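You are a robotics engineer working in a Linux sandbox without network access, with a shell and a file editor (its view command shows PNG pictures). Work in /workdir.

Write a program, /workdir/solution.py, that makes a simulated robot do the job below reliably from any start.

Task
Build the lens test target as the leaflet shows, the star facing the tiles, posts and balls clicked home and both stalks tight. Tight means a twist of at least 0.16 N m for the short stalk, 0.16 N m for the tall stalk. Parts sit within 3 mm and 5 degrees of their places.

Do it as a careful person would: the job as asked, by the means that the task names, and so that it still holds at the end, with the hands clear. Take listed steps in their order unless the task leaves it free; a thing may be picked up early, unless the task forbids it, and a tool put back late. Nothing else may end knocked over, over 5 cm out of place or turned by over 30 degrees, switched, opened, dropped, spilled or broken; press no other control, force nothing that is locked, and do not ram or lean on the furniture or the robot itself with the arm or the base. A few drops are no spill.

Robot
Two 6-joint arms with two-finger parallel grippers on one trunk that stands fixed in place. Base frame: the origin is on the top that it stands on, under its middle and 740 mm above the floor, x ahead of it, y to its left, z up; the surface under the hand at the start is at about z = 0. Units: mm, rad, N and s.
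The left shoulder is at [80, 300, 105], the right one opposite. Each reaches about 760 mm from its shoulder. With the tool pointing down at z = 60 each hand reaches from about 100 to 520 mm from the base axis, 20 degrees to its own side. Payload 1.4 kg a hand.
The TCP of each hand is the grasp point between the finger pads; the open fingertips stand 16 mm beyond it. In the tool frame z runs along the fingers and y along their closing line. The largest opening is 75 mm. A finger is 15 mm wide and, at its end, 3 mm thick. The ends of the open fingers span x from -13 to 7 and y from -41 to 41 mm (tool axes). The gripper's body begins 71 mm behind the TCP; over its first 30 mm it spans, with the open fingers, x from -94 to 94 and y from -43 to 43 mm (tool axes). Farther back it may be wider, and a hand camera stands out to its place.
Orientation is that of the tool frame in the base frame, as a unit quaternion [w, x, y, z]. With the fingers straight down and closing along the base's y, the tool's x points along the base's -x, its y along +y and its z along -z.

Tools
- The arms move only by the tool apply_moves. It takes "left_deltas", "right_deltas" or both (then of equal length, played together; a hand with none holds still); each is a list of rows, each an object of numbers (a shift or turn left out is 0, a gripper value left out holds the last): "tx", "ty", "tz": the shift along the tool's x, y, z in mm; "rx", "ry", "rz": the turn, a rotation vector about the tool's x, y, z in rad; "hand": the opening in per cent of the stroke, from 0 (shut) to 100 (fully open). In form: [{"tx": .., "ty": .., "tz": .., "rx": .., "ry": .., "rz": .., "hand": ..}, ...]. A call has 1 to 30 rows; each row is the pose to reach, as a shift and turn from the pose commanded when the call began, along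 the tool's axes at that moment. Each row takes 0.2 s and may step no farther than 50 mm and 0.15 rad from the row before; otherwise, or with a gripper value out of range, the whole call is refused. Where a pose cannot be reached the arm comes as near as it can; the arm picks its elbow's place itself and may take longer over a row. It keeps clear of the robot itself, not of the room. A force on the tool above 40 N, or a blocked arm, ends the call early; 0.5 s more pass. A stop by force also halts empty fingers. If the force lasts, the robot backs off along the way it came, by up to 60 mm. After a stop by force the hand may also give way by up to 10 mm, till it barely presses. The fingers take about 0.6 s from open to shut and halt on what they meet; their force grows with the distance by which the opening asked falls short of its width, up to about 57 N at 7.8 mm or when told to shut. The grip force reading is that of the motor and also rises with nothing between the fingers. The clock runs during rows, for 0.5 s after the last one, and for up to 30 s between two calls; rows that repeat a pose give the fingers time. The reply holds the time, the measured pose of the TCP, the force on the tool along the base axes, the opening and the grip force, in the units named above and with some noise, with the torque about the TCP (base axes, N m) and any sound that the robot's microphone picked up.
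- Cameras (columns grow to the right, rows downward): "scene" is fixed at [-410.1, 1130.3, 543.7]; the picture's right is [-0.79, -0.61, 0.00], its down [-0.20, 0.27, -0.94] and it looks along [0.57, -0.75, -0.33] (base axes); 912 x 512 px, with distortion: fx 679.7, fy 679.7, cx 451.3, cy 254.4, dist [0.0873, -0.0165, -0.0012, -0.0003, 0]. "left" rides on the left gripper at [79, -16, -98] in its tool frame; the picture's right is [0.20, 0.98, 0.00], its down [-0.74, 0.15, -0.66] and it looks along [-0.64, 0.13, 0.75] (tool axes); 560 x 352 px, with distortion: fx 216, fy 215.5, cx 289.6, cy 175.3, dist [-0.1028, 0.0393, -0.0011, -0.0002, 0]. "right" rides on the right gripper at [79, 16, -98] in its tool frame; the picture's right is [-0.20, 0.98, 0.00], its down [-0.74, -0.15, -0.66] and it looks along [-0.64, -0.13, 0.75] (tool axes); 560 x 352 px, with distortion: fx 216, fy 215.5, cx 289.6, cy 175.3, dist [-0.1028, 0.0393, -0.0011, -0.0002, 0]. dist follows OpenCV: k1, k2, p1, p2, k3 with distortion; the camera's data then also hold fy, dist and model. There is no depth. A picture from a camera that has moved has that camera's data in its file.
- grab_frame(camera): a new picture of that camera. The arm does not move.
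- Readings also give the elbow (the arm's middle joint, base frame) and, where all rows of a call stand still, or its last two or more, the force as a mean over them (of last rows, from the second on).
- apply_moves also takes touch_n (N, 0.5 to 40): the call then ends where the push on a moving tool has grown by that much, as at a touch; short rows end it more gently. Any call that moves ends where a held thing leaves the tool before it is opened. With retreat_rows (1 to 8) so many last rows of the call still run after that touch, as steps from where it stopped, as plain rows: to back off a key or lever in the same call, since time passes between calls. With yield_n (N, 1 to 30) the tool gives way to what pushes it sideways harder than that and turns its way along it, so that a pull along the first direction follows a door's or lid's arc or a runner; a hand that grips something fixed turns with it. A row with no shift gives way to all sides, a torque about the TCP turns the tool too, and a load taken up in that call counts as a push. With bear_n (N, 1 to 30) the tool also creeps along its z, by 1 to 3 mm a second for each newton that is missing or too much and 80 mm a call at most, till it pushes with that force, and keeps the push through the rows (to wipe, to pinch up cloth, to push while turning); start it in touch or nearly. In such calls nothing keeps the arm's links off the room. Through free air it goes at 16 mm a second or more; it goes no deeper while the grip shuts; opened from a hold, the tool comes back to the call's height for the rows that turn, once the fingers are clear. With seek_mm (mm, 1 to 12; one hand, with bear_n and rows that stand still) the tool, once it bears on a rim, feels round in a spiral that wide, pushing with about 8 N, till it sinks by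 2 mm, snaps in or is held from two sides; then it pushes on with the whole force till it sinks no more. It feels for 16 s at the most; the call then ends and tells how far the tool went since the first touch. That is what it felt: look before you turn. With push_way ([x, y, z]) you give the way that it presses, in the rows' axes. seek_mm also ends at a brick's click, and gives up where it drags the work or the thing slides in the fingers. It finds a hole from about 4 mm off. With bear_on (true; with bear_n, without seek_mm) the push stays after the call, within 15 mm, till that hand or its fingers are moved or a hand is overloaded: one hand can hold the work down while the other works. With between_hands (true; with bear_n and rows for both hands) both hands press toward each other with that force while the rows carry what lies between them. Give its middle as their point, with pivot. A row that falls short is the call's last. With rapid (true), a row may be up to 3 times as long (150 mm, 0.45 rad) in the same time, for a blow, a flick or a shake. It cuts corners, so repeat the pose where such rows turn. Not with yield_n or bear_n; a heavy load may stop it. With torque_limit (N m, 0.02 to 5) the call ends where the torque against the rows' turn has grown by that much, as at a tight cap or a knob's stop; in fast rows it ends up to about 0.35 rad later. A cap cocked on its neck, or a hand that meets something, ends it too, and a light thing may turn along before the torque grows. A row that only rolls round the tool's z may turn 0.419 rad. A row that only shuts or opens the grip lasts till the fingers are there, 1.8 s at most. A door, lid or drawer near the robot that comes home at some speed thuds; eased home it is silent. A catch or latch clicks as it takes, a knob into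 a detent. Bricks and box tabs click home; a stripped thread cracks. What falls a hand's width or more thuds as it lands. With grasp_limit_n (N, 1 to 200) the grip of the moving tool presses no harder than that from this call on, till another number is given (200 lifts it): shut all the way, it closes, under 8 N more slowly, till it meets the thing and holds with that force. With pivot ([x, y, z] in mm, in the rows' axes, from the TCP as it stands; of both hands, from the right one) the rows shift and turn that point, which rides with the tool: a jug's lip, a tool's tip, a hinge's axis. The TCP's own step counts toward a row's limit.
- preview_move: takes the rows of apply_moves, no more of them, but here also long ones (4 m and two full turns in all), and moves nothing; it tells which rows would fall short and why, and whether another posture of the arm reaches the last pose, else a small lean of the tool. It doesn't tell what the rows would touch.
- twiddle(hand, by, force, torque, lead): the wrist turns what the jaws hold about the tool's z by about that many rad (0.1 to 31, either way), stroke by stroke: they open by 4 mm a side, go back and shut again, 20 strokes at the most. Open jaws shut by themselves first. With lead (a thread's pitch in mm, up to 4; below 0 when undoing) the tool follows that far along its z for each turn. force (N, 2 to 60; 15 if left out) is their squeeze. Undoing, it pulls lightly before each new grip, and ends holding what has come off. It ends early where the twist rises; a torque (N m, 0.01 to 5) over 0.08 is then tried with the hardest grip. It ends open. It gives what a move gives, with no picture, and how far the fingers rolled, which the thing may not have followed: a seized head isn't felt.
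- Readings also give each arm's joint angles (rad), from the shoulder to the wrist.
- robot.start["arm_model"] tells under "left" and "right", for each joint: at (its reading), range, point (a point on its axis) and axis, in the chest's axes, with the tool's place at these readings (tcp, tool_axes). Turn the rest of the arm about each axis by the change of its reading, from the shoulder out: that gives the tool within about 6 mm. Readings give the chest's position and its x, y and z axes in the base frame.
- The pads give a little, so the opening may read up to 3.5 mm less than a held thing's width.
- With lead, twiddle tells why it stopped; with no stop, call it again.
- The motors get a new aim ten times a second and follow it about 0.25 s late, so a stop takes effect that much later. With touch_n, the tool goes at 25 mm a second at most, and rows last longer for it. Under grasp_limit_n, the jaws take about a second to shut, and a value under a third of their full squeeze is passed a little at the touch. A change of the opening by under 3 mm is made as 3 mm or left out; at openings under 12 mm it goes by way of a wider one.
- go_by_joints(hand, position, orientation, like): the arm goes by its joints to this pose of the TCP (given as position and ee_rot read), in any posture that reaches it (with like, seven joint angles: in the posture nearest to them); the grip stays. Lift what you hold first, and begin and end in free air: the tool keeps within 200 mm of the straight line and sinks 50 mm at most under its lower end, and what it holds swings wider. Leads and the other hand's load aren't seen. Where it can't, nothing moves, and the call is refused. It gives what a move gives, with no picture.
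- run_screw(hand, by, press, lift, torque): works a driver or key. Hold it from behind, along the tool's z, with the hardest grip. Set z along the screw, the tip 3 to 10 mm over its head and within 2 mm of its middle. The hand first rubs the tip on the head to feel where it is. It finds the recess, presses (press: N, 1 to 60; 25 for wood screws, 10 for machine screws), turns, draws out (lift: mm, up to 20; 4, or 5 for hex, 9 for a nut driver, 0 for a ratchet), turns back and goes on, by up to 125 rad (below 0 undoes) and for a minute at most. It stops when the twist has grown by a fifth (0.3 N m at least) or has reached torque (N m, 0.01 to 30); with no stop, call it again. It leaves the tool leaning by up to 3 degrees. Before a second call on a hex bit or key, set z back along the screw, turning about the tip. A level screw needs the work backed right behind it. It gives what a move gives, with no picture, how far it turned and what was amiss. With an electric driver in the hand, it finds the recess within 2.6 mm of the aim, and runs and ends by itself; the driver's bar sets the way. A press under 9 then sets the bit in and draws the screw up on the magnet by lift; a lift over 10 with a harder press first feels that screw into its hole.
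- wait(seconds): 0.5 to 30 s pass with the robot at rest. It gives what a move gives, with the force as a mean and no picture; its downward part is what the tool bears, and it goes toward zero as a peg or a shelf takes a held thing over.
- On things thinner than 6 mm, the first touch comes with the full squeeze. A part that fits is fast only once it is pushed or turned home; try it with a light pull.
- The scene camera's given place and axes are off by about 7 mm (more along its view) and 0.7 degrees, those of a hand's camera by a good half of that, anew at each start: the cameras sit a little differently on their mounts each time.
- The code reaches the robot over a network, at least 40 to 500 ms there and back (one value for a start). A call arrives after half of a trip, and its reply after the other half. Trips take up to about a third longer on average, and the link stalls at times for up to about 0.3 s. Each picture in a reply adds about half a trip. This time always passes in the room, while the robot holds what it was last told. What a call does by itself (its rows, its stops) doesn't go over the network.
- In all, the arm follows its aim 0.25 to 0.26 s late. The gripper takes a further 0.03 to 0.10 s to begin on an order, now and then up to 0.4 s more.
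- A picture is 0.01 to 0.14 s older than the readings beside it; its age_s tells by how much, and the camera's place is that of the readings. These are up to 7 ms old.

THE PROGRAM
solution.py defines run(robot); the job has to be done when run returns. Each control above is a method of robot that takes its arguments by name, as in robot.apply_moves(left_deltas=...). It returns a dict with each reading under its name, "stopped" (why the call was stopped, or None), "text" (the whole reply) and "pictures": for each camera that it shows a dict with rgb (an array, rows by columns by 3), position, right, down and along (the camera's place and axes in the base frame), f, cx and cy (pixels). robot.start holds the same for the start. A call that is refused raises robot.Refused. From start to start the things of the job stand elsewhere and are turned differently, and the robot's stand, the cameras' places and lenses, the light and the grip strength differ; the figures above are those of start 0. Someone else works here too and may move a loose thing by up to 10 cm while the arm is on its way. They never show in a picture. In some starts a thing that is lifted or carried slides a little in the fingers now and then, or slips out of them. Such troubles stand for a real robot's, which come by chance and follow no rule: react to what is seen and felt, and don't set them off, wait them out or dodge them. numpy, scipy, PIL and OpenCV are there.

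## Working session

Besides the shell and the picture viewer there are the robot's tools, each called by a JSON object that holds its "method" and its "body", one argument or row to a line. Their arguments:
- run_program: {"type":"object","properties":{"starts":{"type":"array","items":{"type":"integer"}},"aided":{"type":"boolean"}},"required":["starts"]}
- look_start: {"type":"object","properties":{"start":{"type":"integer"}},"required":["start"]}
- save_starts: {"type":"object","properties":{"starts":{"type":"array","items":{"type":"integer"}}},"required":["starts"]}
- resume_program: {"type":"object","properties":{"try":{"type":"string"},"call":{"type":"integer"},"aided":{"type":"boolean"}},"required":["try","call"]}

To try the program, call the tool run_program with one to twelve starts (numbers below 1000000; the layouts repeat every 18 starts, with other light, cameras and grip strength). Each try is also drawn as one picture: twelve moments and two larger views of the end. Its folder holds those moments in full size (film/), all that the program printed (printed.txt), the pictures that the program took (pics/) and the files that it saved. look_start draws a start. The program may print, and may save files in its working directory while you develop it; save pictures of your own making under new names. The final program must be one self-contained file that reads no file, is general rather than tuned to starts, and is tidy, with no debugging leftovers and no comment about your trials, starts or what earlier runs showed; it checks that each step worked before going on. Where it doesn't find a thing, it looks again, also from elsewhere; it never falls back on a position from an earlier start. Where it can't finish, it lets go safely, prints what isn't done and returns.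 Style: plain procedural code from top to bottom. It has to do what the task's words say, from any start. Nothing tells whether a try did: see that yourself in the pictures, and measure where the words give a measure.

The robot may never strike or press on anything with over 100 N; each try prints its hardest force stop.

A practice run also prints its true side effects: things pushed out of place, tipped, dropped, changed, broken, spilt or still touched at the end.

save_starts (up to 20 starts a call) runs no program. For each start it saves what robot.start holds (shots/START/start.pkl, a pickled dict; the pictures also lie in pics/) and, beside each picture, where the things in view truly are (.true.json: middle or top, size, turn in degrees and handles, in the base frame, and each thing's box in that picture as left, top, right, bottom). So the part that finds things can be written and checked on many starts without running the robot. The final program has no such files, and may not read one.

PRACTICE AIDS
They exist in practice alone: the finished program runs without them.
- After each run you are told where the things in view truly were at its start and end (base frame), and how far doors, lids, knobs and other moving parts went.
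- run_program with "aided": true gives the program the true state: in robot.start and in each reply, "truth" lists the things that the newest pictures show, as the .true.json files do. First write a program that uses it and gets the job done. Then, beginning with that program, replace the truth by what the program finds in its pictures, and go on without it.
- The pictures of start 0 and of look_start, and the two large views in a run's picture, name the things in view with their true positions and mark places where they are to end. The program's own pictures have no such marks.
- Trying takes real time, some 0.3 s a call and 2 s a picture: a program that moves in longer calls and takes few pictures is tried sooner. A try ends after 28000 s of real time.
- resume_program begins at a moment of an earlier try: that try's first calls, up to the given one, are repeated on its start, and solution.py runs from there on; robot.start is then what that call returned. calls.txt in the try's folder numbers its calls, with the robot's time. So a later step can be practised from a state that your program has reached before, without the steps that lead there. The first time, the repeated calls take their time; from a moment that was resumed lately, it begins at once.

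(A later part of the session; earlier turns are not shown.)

```bash
cd /workdir; ls; wc -l src/*; ls dev; ls runs
```

```text
dev
pics
runs
shots
solution.py
src
start0
survey.py
  206 src/10_geometry.py
  134 src/20_solids.py
   34 src/30_shapes.py
   88 src/32_parts.py
  138 src/40_vision.py
   25 src/50_calibration.py
  106 src/55_clearance.py
  158 src/60_motion.py
   72 src/70_survey.py
  133 src/72_base.py
  140 src/74_search.py
   65 src/76_find.py
  220 src/80_plan.py
   42 src/82_hold.py
   68 src/84_take.py
  132 src/86_put.py
 1761 total
__pycache__
ba.py
build.py
cal0.py
cal1.py
cal2.py
cb.py
cfg.json
col0.py
col1.py
d0.py
d1.py
d2.py
d3.py
d4.py
d5.py
ed.py
ex.py
fake.py
fing0.py
fing1.py
fing2.py
fix1.py
fs.py
geo.py
intr0.py
kin0.py
matplotlibless.py
mos.py
p0.py
p1.py
p2.py
p3.py
p4.py
parts1.py
plate0.py
plate1.py
rp.py
show.py
sol.py
surv0.py
sv.py
t_common.py
t_parts.py
t_survey.py
t_tiles.py
top.py
tr.sh
v0.py
viz.py
002_start1
003_start0
004_start2
004_start3
005_start2
006_start3
007_start0
007_start1
007_start4
007_start5
007_start6
007_start7
008_start10
008_start11
008_start12
008_start13
008_start14
008_start15
008_start16
008_start17
008_start2
008_start3
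008_start8
008_start9
009_start0
010_start0
010_start5
011_start0
011_start5
```

```bash
cd /workdir/src; cat 10_geometry.py 20_solids.py 30_shapes.py 32_parts.py
```

```text
"""Builds the lens test target: tiles, posts, star chart, rail, ramp, stalks and balls, in the leaflet's order.

Poses are 4x4 matrices, lengths are in mm and angles in rad. The hand cameras fit edge models of the
parts; the target base serves as the gauge against which the soft arms' readings are corrected.
"""
import functools
import itertools
from types import SimpleNamespace as Record

import cv2
import numpy as np
from scipy.spatial import ConvexHull
from scipy.spatial.distance import cdist
from scipy.spatial.transform import Rotation

DEG = np.pi / 180
EX, EY, EZ = np.eye(3)
SIDE = {"left": 1, "right": -1}
OTHER = {"left": "right", "right": "left"}


class Failed(Exception):
    """A step did not work; the text says why."""


# ---------------------------------------------------------------- poses

def unit(v):
    return v / (np.linalg.norm(v, axis=-1, keepdims=True) + 1e-12)


def turn(rotvec):
    """Rotation matrices of rotation vectors."""
    rotvec = np.asarray(rotvec, float)
    return Rotation.from_rotvec(rotvec.reshape(-1, 3)).as_matrix().reshape(rotvec.shape[:-1] + (3, 3))


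def pose(place=(0, 0, 0), rot=np.eye(3)):
    place = np.asarray(place, float)
    out = np.zeros(np.broadcast_shapes(place.shape[:-1], rot.shape[:-2]) + (4, 4))
    out[..., :3, :3], out[..., :3, 3], out[..., 3, 3] = rot, place, 1
    return out


def spin(axis, angle):
    """Poses turned about an axis through the origin."""
    return pose(rot=turn(np.multiply.outer(angle, axis)))


def inverse(at):
    rot = np.swapaxes(at[..., :3, :3], -1, -2)
    return pose(-(rot @ at[..., :3, 3:])[..., 0], rot)


def carry(at, points):
    """Points given in the frame of a pose, in the outer frame."""
    points = np.asarray(points, float)
    shift = at[..., :3, 3] if points.ndim == 1 else at[..., None, :3, 3]
    return points @ np.swapaxes(at[..., :3, :3], -1, -2) + shift


def nudge(at, step):
    """A pose shifted by step[:3] and turned about its own origin by step[3:], both in outer axes."""
    step = np.asarray(step, float)
    return pose(at[..., :3, 3] + step[..., :3], turn(step[..., 3:]) @ at[..., :3, :3])


def gap(goal, at):
    """The step that nudges one pose onto another."""
    rot = goal[..., :3, :3] @ np.swapaxes(at[..., :3, :3], -1, -2)
    rotvec = Rotation.from_matrix(rot.reshape(-1, 3, 3)).as_rotvec().reshape(rot.shape[:-2] + (3,))
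    return np.concatenate([goal[..., :3, 3] - at[..., :3, 3], rotvec], -1)


def shifted(at, shift):
    return pose(shift) @ at


def swing(start, end):
    """The smallest rotation that takes one direction to another."""
    axis = np.cross(unit(start), unit(end))
    angle = np.arctan2(np.linalg.norm(axis, axis=-1), (unit(start) * unit(end)).sum(-1))
    return turn(unit(axis) * angle[..., None])


def heading(at):
    return np.arctan2(at[1, 0], at[0, 0])


def tilt(at):
    return np.arccos(np.clip(at[..., 2, 2], -1, 1))


# ---------------------------------------------------------------- arm kinematics

JOINT_LOW = np.array([-2.58, -1.535, 0.035, -1.535, -1.535, -2.059])
JOINT_HIGH = np.array([2.58, 2.059, 3.054, 1.535, 1.535, 2.059])
WRIST_TO_TCP = np.array([44.0, 0.0, 166.3])
DOWN = np.diag([-1.0, 1.0, -1.0])


def arm_foot(hand):
    return np.array([60.0, 300.0 * SIDE[hand], 0.0])


def arm_chain(hand, joints):
    """Tool pose, and a point and the axis of each joint."""
    yaw, pitch = joints[..., :1], np.cumsum(joints[..., 1:4], -1)[..., None]
    out, across = np.cos(yaw) * EX + np.sin(yaw) * EY, np.cos(yaw) * EY - np.sin(yaw) * EX
    along = np.sin(pitch) * out[..., None, :] + np.cos(pitch) * EZ
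    above = np.sin(pitch) * EZ - np.cos(pitch) * out[..., None, :]
    foot = arm_foot(hand) + 105 * EZ + 0 * out
    shoulder = foot + 20 * out
    elbow = shoulder + 264 * along[..., 0, :]
    knuckle = elbow + 245 * along[..., 1, :] + 60 * above[..., 1, :]
    wrist = knuckle + 74 * along[..., 2, :]
    rot = np.stack([above[..., 2, :], across, -along[..., 2, :]], -1)
    rot = rot @ turn(joints[..., 4:5] * EX) @ turn(joints[..., 5:] * EZ) @ DOWN
    points = np.stack([foot, shoulder, elbow, knuckle, wrist, wrist], -2)
    axes = np.stack([EZ + 0 * out, across, across, across, above[..., 2, :], -rot[..., 2]], -2)
    return pose(wrist + rot @ WRIST_TO_TCP, rot), points, axes


def arm_solve(hand, tool):
    """Joints for tool poses, and how far they keep from their ends (below 0: out of reach)."""
    wrist = carry(tool, -WRIST_TO_TCP) - arm_foot(hand) - 105 * EZ
    yaw = np.arctan2(wrist[..., 1], wrist[..., 0])
    rot = turn(-yaw[..., None] * EZ) @ tool[..., :3, :3] @ DOWN
    pitch = np.arctan2(rot[..., 0, 2], rot[..., 2, 2])
    out = np.hypot(wrist[..., 0], wrist[..., 1]) - 20 + 74 * np.sin(pitch)
    up = wrist[..., 2] + 74 * np.cos(pitch)
    fore = np.hypot(245, 60)
    stretch = (out ** 2 + up ** 2 - 264 ** 2 - fore ** 2) / (2 * 264 * fore)
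    bend = np.arccos(np.clip(stretch, -1, 1))
    shoulder = np.arctan2(out, up) - np.arctan2(fore * np.sin(bend), 264 + fore * np.cos(bend))
    elbow = bend + np.arctan2(60, 245)
    joints = np.stack([yaw, shoulder, elbow, (pitch - shoulder - elbow) % (2 * np.pi) - np.pi,
                       np.arcsin(np.clip(-rot[..., 1, 2], -1, 1)), np.arctan2(rot[..., 1, 0], rot[..., 1, 1])], -1)
    margin = np.minimum(joints - JOINT_LOW, JOINT_HIGH - joints).min(-1)
    return joints, np.minimum(margin, np.minimum(0.4 * (bend - 0.3), 0.5 * (1.35 - np.abs(joints[..., 4]))))


def read_joints(hand, reply):
    angle, side = reply[hand + "_joint angles"], SIDE[hand]
    coarse = np.array([-side * angle[0], angle[1], angle[3], angle[4], side * (angle[5] - np.pi / 2), side * angle[6]])
    tool = arm_chain(hand, coarse)[0]
    tool[:3, 3] = reply[hand + "_position"]
    fine = arm_solve(hand, tool)[0]
    return fine if np.abs(fine - coarse).max() < 0.01 else coarse


# The readings' errors: offset of the arm's foot (6), of the joints (6) and of the gripper (6),
# sag of each joint under its load (6) and play of the first joint (1).
FAULT_SPREAD = np.r_[8, 8, 3, np.array([0.5, 1, 1, 1, 0.8, 0.8, 2, 2, 2.5]) * DEG, 1.5, 1.5, 1.5,
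                     np.array([0.4, 0.4, 0.4, 0.01, 0.1, 0.15, 0.6, 0.7, 0.01, 0.12]) * DEG]


def joint_loads(hand, joints):
    """Rough gravity torques on the joints in N m."""
    tool, points, axes = arm_chain(hand, joints)
    centres = np.concatenate([(points[..., 1:4, :] + points[..., 2:5, :]) / 2,
                              carry(tool, [[-44, 0, -160], [-30, 0, -90]])], -2)
    weights = np.triu(np.ones((6, 5)), -1) * np.array([1.5, 1.0, 0.45, 0.4, 0.7]) * 9.81e-3
    lever = weights @ centres - weights.sum(1)[:, None] * points
    return (np.cross(lever, -EZ) * axes).sum(-1)


def joint_faults(arm, joints, play):
    return arm.fault[6:12] + arm.fault[18:24] * joint_loads(arm.name, joints) + arm.fault[24] * play * np.eye(6)[0]


def mounts(arm):
    """The corrections of the arm's foot (outer frame) and of its gripper (tool frame)."""
    foot = pose(arm_foot(arm.name))
    return nudge(foot, arm.fault[:6]) @ inverse(foot), nudge(np.eye(4), arm.fault[12:18])


def true_tool(arm, joints, play=0.0):
    """Where the tool truly is at these joint readings."""
    foot, gripper = mounts(arm)
    return foot @ arm_chain(arm.name, joints + joint_faults(arm, joints, play))[0] @ gripper


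def joints_for(arm, tool, play=0.0):
    """The joint readings that truly give these tool poses, and their margin."""
    foot, gripper = mounts(arm)
    joints, margin = arm_solve(arm.name, inverse(foot) @ tool @ inverse(gripper))
    joints = joints - joint_faults(arm, joints, play)
    return joints, np.minimum(margin, np.minimum(joints - JOINT_LOW, JOINT_HIGH - joints).min(-1))


def fault_slopes(arm, joints, play, point):
    """How the true pose at a point on the hand changes with each of the faults."""
    tool, points, axes = arm_chain(arm.name, joints + joint_faults(arm, joints, play))

    def hinge(origin, axis):
        return np.hstack([np.cross(axis, point - origin), axis])

    def slide(axis):
        return np.hstack([axis, 0 * axis])

    own, rows = tool[:3, :3].T, hinge(points, axes)
    return np.vstack([slide(np.eye(3)), hinge(arm_foot(arm.name), np.eye(3)), rows, slide(own), hinge(tool[:3, 3], own),
                      rows * joint_loads(arm.name, joints)[:, None], rows[:1] * play]).T


# ---------------------------------------------------------------- solids and their edges

def edge_points(start, end, first, second, sharp, spacing):
    """Rows of point, direction, the two faces' normals and sharpness along an edge."""
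    length = np.linalg.norm(end - start)
    count = max(1, int(round(length / spacing)))
    inset = min(0.5, (1.0 + 0.5 * spacing) / length) if count > 1 else 0.5
    points = start + np.linspace(inset, 1 - inset, count)[:, None] * (end - start)
    return np.hstack([points, np.tile(np.r_[unit(np.cross(first, second)), first, second, sharp], (count, 1))])


def solid(corners, bevel=0.0, spacing=2.5, shade=0, colour=None):
    """A convex solid: the hull of the corners, grown by the bevel's radius.

    Edge points lie spacing apart (None: it has none). shade is 1 where the picture is known to be brighter
    beyond its outline."""
    corners = np.asarray(corners, float)
    hull = ConvexHull(corners)
    planes, face = np.unique(hull.equations.round(5) + 0.0, axis=0, return_inverse=True)
    edges = [np.zeros((0, 13))]
    for i, j in itertools.product(range(len(face)), range(3)) if spacing else ():
        first, second = planes[face[i], :3], planes[face[hull.neighbors[i, j]], :3]
        if face[i] < face[hull.neighbors[i, j]] and first @ second < 0.99999:
            start, end = corners[np.delete(hull.simplices[i], j)]
            edges.append(edge_points(start, end, first, second, first @ second < 0.6, spacing))
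    return Record(planes=planes - [0, 0, 0, bevel], edges=np.vstack(edges), bevel=bevel, shade=shade, colour=colour,
                  corners=corners, low=corners.min(0) - bevel, high=corners.max(0) + bevel, ball=False)


def block(x, y, z, bevel=0.0, **more):
    return solid(list(itertools.product(*[(low + bevel, high - bevel) for low, high in (x, y, z)])), bevel, **more)


def prism(section, half_width, **more):
    """A solid with the same section in x and z all along y."""
    return solid([(x, y, z) for y in (-half_width, half_width) for x, z in section], **more)


def ring(radius, z, centre=(0, 0), count=32):
    angle = np.arange(count) * 2 * np.pi / count
    return np.c_[centre[0] + radius * np.cos(angle), centre[1] + radius * np.sin(angle), np.full(count, z)]


def drum(profile, centre=(0, 0), bevel=0.0, **more):
    """A turned solid about z from pairs of height and radius."""
    heights = np.clip([z for z, _ in profile], profile[0][0] + bevel, profile[-1][0] - bevel)
    count = 32 if profile[0][1] > 5 else 16
    return solid(np.vstack([ring(radius - bevel, z, centre, count) for z, (_, radius) in zip(heights, profile)]), bevel, **more)


def globe(centre, radius, colour=None):
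    return Record(planes=None, edges=np.zeros((0, 13)), bevel=radius, shade=0, colour=colour,
                  corners=centre[None], low=centre - radius, high=centre + radius, ball=True)


def moved(piece, shift):
    """A copy of a solid that lies a shift away."""
    planes = None if piece.ball else np.c_[piece.planes[:, :3], piece.planes[:, 3] - piece.planes[:, :3] @ shift]
    return Record(**dict(vars(piece), planes=planes, edges=piece.edges + np.r_[shift, np.zeros(10)], corners=piece.corners + shift,
                         low=piece.low + shift, high=piece.high + shift))


def rim(corners, depth, spacing=4.0):
    """The edge of a hollow in a top face; the corners run anticlockwise."""
    corners = np.asarray(corners, float)
    edges = [edge_points(a, b, EZ, unit(np.cross(EZ, b - a)), 1, spacing) for a, b in zip(corners, np.roll(corners, -1, 0))]
    return Record(edges=np.vstack(edges), bevel=0.0, shade=-1, depth=depth)


def oblong(x, y, z, length, width):
    return np.array([[x + i * length / 2, y + j * width / 2, z] for i, j in ((1, -1), (1, 1), (-1, 1), (-1, -1))])


def shape(solids, rims=(), round_z=False, silhouette=False):
    """A rigid thing made of solids. round_z: it looks the same however it is turned about its z.
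    silhouette: only its outermost edges show."""
    pieces = list(solids) + list(rims)
    counts = [len(piece.edges) for piece in pieces]
    edges = np.vstack([piece.edges for piece in pieces])
    low, high = np.min([s.low for s in solids], 0), np.max([s.high for s in solids], 0)
    return Record(solids=list(solids), rims=list(rims), point=edges[:, :3], way=edges[:, 3:6], first=edges[:, 6:9], second=edges[:, 9:12],
                  sharp=edges[:, 12] > 0, bevel=np.repeat([piece.bevel for piece in pieces], counts),
                  shade=np.repeat([piece.shade for piece in pieces], counts),
                  depth=np.repeat([getattr(piece, "depth", 0.0) for piece in pieces], counts),
                  low=low, high=high, centre=(low + high) / 2, radius=np.linalg.norm(high - low) / 2,
                  round_z=round_z, silhouette=silhouette)


def outline(form, eye, focal):
    """The edges of a shape that face an eye in its own frame: points, directions, shades, and which are its contour."""
    sight = eye - form.point
    distance = np.linalg.norm(sight, axis=1)
    sight = sight / distance[:, None]
    first, second = (form.first * sight).sum(1), (form.second * sight).sum(1)
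    contour = (first > 0) != (second > 0)
    keep = contour | ((np.minimum(first, second) > 0.15) & form.sharp)
    wall = second * form.depth * focal / distance
    keep = np.where(form.depth > 0, (first > 0.1) & ((wall < -0.4) | (wall > 1.8)), keep)
    way = (form.way * np.where(first > 0, 1, -1)[:, None])[keep]
    outward = np.where(contour[keep, None], unit(np.cross(way, sight[keep])), unit(form.first + form.second)[keep])
    shade = np.where(contour | (form.depth > 0), form.shade, 0)
    parts = [(form.point[keep] + form.bevel[keep, None] * outward, way, shade[keep], contour[keep])]
    for ball in form.solids:
        if ball.ball:
            sight = eye - ball.corners[0]
            sine = min(ball.bevel / np.linalg.norm(sight), 0.99)
            radial = ring(1, 0, count=56) @ swing(EZ, sight + 1e-6).T
            points = ball.corners[0] + ball.bevel * (radial * np.sqrt(1 - sine ** 2) + unit(sight) * sine)
            parts.append((points, np.cross(unit(sight), radial), np.zeros(56), np.ones(56, bool)))
    return [np.concatenate(column) for column in zip(*parts)]


def screened(form, eye, points, grow):
    """Which points a shape, grown by so much, hides from an eye; all in the shape's frame."""
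    rays = points - eye
    lengths = (rays * rays).sum(1)

    def passes(centre, radius):
        nearest = eye + rays * np.clip(rays @ (centre - eye) / lengths, 0, 1)[:, None]
        return ((nearest - centre) ** 2).sum(1) < radius ** 2

    hidden = np.zeros(len(points), bool)
    near = np.flatnonzero(passes(form.centre, form.radius + abs(grow)))
    for piece in form.solids if len(near) else ():
        if piece.ball:
            hidden |= passes(piece.corners[0], piece.bevel + grow)
            continue
        slope = rays[near] @ piece.planes[:, :3].T
        cut = (grow - piece.planes[:, 3] - piece.planes[:, :3] @ eye) / np.where(np.abs(slope) < 1e-9, 1e-9, slope)
        enter, leave = np.where(slope <= -1e-9, cut, 0).max(1), np.where(slope > -1e-9, cut, 1).min(1)
        hidden[near] |= np.maximum(enter, 0) < np.minimum(leave, 1)
    return hidden




# ---------------------------------------------------------------- the gripper

def camera_mount(hand):
    side = SIDE[hand]
    along = unit(np.array([-0.643, 0.1335 * side, 0.7542]))
    right = unit(np.cross(along, EZ))
    return pose([78.6, -16.3 * side, -98], np.array([right, np.cross(along, right), along]).T)


BLADE = [(6, -0.2, 15), (6, 2.7, 15), (-7.4, -0.2, 13.9), (-7.4, 2.7, 13.9), (6, -0.2, -11.8), (6, 7.5, -11.8),
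         (6, 3.3, -61.9), (6, 7.5, -61.9), (-74.4, 3.7, -61.9), (-74.4, 7.7, -61.9)]
WEDGE = [(6, 7.5, -11.8), (6, 5.5, -11.8), (-14, 1.8, -11.8), (6, 25.2, -54.1), (-50, 24.2, -54.1)]


@functools.lru_cache(maxsize=None)
def fingers_at(hand, tenths):
    solids = [block((-85, -5), (-45, 45), (-90, -70), spacing=None)]
    for side in (1, -1):
        carriage = side == SIDE[hand]
        z, y = (-64, 22.5) if carriage else (-61.9, 25.1)
        pieces = [BLADE, WEDGE + [(6, y, z), (6, 4.3, z), (-62, 3.8, z), (-62, 25.1, z)]]
        if carriage:
            pieces.append(list(itertools.product((6.5, -40), (-35.4, y), (z, -70))))
        solids += [solid((np.array(corners) + tenths / 20 * EY) * [1, side, 1], shade=1) for corners in pieces]
    for piece in solids:
        piece.edges[:, 12] = 0
    return shape(solids, silhouette=True)


def fingers(hand, width):
    """The fingers' shape in the tool frame at an opening."""
    return fingers_at(hand, round(10 * width))


# ---------------------------------------------------------------- the parts and their seats on the base

BASE_TOP, MAT_TOP, POCKET = 28.0, 8.0, 6.0
TILE_ROWS = (("black", "grey", "white"), ("yellow", "purple", "teal"), ("blue", "green", "red"))
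TILE_PLACES = {colour: (18 - 46 * row, 46 * column - 46) for row, colours in enumerate(TILE_ROWS)
               for column, colour in enumerate(colours)}
SOCKETS = {"right": (80, -85), "left": (80, 85)}
STUDS = {"tall": (0.5, 114), "short": (-73, 114)}
STALK_HEIGHTS = {"tall": 80.0, "short": 45.0}
RAMP_PLACE = (-35, -114)
SOCKET_HEIGHT, STUD_HEIGHT, POST_HEIGHT, BALL_MIDDLE = 12.0, 10.0, 118.0, 26.4

# Mean and spread of brightness, redness, blueness and roughness (see tints).
COLOURS = {
    "mat": ((0, 0, 0, 0), (0.35, 0.025, 0.03, 0.03)),
    "table": ((-0.1, 0.14, -0.19, 0), (0.35, 0.035, 0.045, 0.03)),
    "white": ((0.18, -0.04, 0.11, 0.02), (0.2, 0.04, 0.05, 0.06)),
    "grey": ((-0.45, -0.04, 0.13, 0.02), (0.25, 0.04, 0.06, 0.05)),
    "black": ((-1.4, -0.02, 0.09, 0.08), (0.45, 0.08, 0.13, 0.12)),
    "yellow": ((-0.15, 0.13, -1.4, 0.02), (0.4, 0.08, 0.35, 0.08)),
    "purple": ((-0.9, 0.62, 0.82, 0.04), (0.4, 0.2, 0.25, 0.1)),
    "teal": ((-0.25, -1.15, 0.19, 0.03), (0.4, 0.35, 0.15, 0.1)),
    "blue": ((-0.85, -0.33, 0.85, 0.04), (0.4, 0.18, 0.25, 0.1)),
    "green": ((-0.35, -0.78, -0.53, 0.03), (0.4, 0.25, 0.2, 0.1)),
    "red": ((-1.1, 1.08, 0.05, 0.04), (0.4, 0.25, 0.18, 0.1)),
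    "orange": ((-0.45, 0.59, -0.55, 0.03), (0.35, 0.1, 0.2, 0.08)),
    "walnut": ((-0.85, 0.28, -0.35, 0.03), (0.35, 0.08, 0.12, 0.06)),
    "brass": ((-0.5, 0.23, -0.95, 0.08), (0.45, 0.08, 0.3, 0.08)),
    "steel": ((-0.5, 0, 0.02, 0.06), (0.3, 0.04, 0.05, 0.06)),
    "mirror": ((-0.38, 0.01, 0.03, 0.11), (0.35, 0.06, 0.1, 0.04)),
    "scale": ((0.12, -0.03, 0.09, 0.07), (0.35, 0.05, 0.07, 0.08)),
    "print": ((-0.35, -0.02, 0.08, 0.09), (0.3, 0.03, 0.04, 0.07)),
}

BASE = shape([block((-100, 100), (-150, 150), (-16.3, 0), 0.4, spacing=6, shade=1)]
             + [block((x - 12.3, x + 12.3), (y - 14.4, y + 14.4), (0, SOCKET_HEIGHT), 0.5, spacing=4) for x, y in SOCKETS.values()]
             + [drum([(0, 2.8), (STUD_HEIGHT, 2.8)], place) for place in STUDS.values()],
             [rim(oblong(x, y, 0, 29.4, 29.4), POCKET) for x, y in TILE_PLACES.values()]
             + [rim(oblong(*RAMP_PLACE, 0, 101.3, 37.3), POCKET)]
             + [rim(oblong(x, y, SOCKET_HEIGHT, 16.9, 21), SOCKET_HEIGHT) for x, y in SOCKETS.values()])
MAT = shape([block((-185, 135), (-420, 420), (-BASE_TOP, MAT_TOP - BASE_TOP), spacing=8)])
LEAFLET = shape([solid([(x + 0.28 * z, y, z - BASE_TOP) for x in (143, 260) for y in (-205, 205) for z in (0, 285)], spacing=500)])
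TABLE = shape([block((-2000, 2000), (-2000, 2000), (-500, 0), spacing=5000)])
HOLDER_PLACES = {"right post": (40, -265), "left post": (40, -200), "star chart": (102, -270)}
HOLDERS = shape([block((x - a, x + a), (y - b, y + b), (MAT.high[2], MAT.high[2] + height), 0.4)
                 for (x, y), (a, b, height) in zip(HOLDER_PLACES.values(), [(14, 15.5, 11.5)] * 2 + [(7.5, 87.5, 14)])])

TILES = {colour: shape([block((-13.95, 13.95), (-13.95, 13.95), (0, 17.9), 0.8, colour=colour)]) for colour in TILE_PLACES}
POST = shape([block(x, (-9.9, 9.9), (0, POST_HEIGHT), 0.4, spacing=4, colour="steel") for x in ((2.65, 8), (-8, -2.65))]
             + [block((-3, 3), (-4.8, 4.8), (0, POST_HEIGHT - 0.1), spacing=8, colour="steel"),
                drum([(POST_HEIGHT - 1, 3), (129.3, 3), (130.8, 1.8)])])
CHART = shape([block((-2, 2), (-79, 79), (0, 102), 0.4, spacing=3, colour="print")])
RAIL = shape([block((-10, 10), (-100, 100), (0, 12), 0.5, spacing=3, colour="orange")],
             [rim(ring(3.7, 12, (0, y), 16), 12) for y in (-85, 85)])
RAMP = shape([prism([(-50, 0), (50, 0), (50, 67.8), (-50, 12.3)], 17.9, spacing=3),
              prism([(-30, 0), (50, 0), (50, 42)], 17.8, spacing=None, colour="walnut"),
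              prism([(-49, 12.3), (-42, 9), (49, 58), (49, 66.8)], 15, spacing=None, colour="scale")])
STALKS = {kind: shape([drum([(0, 12.8), (14, 12.8)], bevel=0.5, colour=colour), drum([(13, 6.45), (top, 6.45)], colour=colour),
                       drum([(top - 1, 3), (top + 7.7, 3), (top + 8.9, 2)])], round_z=True)
          for (kind, top), colour in zip(STALK_HEIGHTS.items(), ("black", "brass"))}
BALLS = {colour: shape([globe(BALL_MIDDLE * EZ, 18.95, colour), drum([(0, 9), (14, 9)], colour="black")], round_z=True)
         for colour in ("grey", "mirror")}


def new_part(kind, name, form, seat, rests, turns):
    """seat: its pose on the base. rests: the tilts (rotation vectors in degrees) in which it can lie.
    turns: in how many ways about z it fits its seat."""
    return Record(kind=kind, name=name, form=form, seat=pose(seat), rests=pose(rot=turn(np.array(rests) * DEG)), turns=turns,
                  at=None, placed=False)


def new_parts():
    """The parts in the order of the leaflet."""
    upright, over_x, over_y = (0, 0, 0), (90, 0, 0), (0, 90, 0)
    parts = [new_part("tile", colour + " tile", TILES[colour], (x, y, -POCKET), [upright, over_x], 4)
             for colour, (x, y) in TILE_PLACES.items()]
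    parts += [new_part("post", side + " post", POST, (x, y, 0), [upright, over_x, over_y], 2) for side, (x, y) in SOCKETS.items()]
    x = SOCKETS["left"][0]
    parts += [new_part("chart", "star chart", CHART, (x, 0, SOCKET_HEIGHT), [upright], 1),
              new_part("rail", "rail", RAIL, (x, 0, POST_HEIGHT), [upright, over_y], 2),
              new_part("ramp", "ramp", RAMP, (*RAMP_PLACE, -POCKET), [upright, over_x, (-90, 0, 0)], 1)]
    parts += [new_part("stalk", kind + " stalk", STALKS[kind], (x, y, 0), [upright, (0, lying, 0)], 24)
              for (kind, (x, y)), lying in zip(STUDS.items(), (95.5, 101.5))]
    parts += [new_part("ball", colour + " ball", BALLS[colour], (*STUDS[kind], STALK_HEIGHTS[kind]), [(0, 77, 0), upright], 24)
              for colour, kind in zip(BALLS, STUDS)]
    return parts
```

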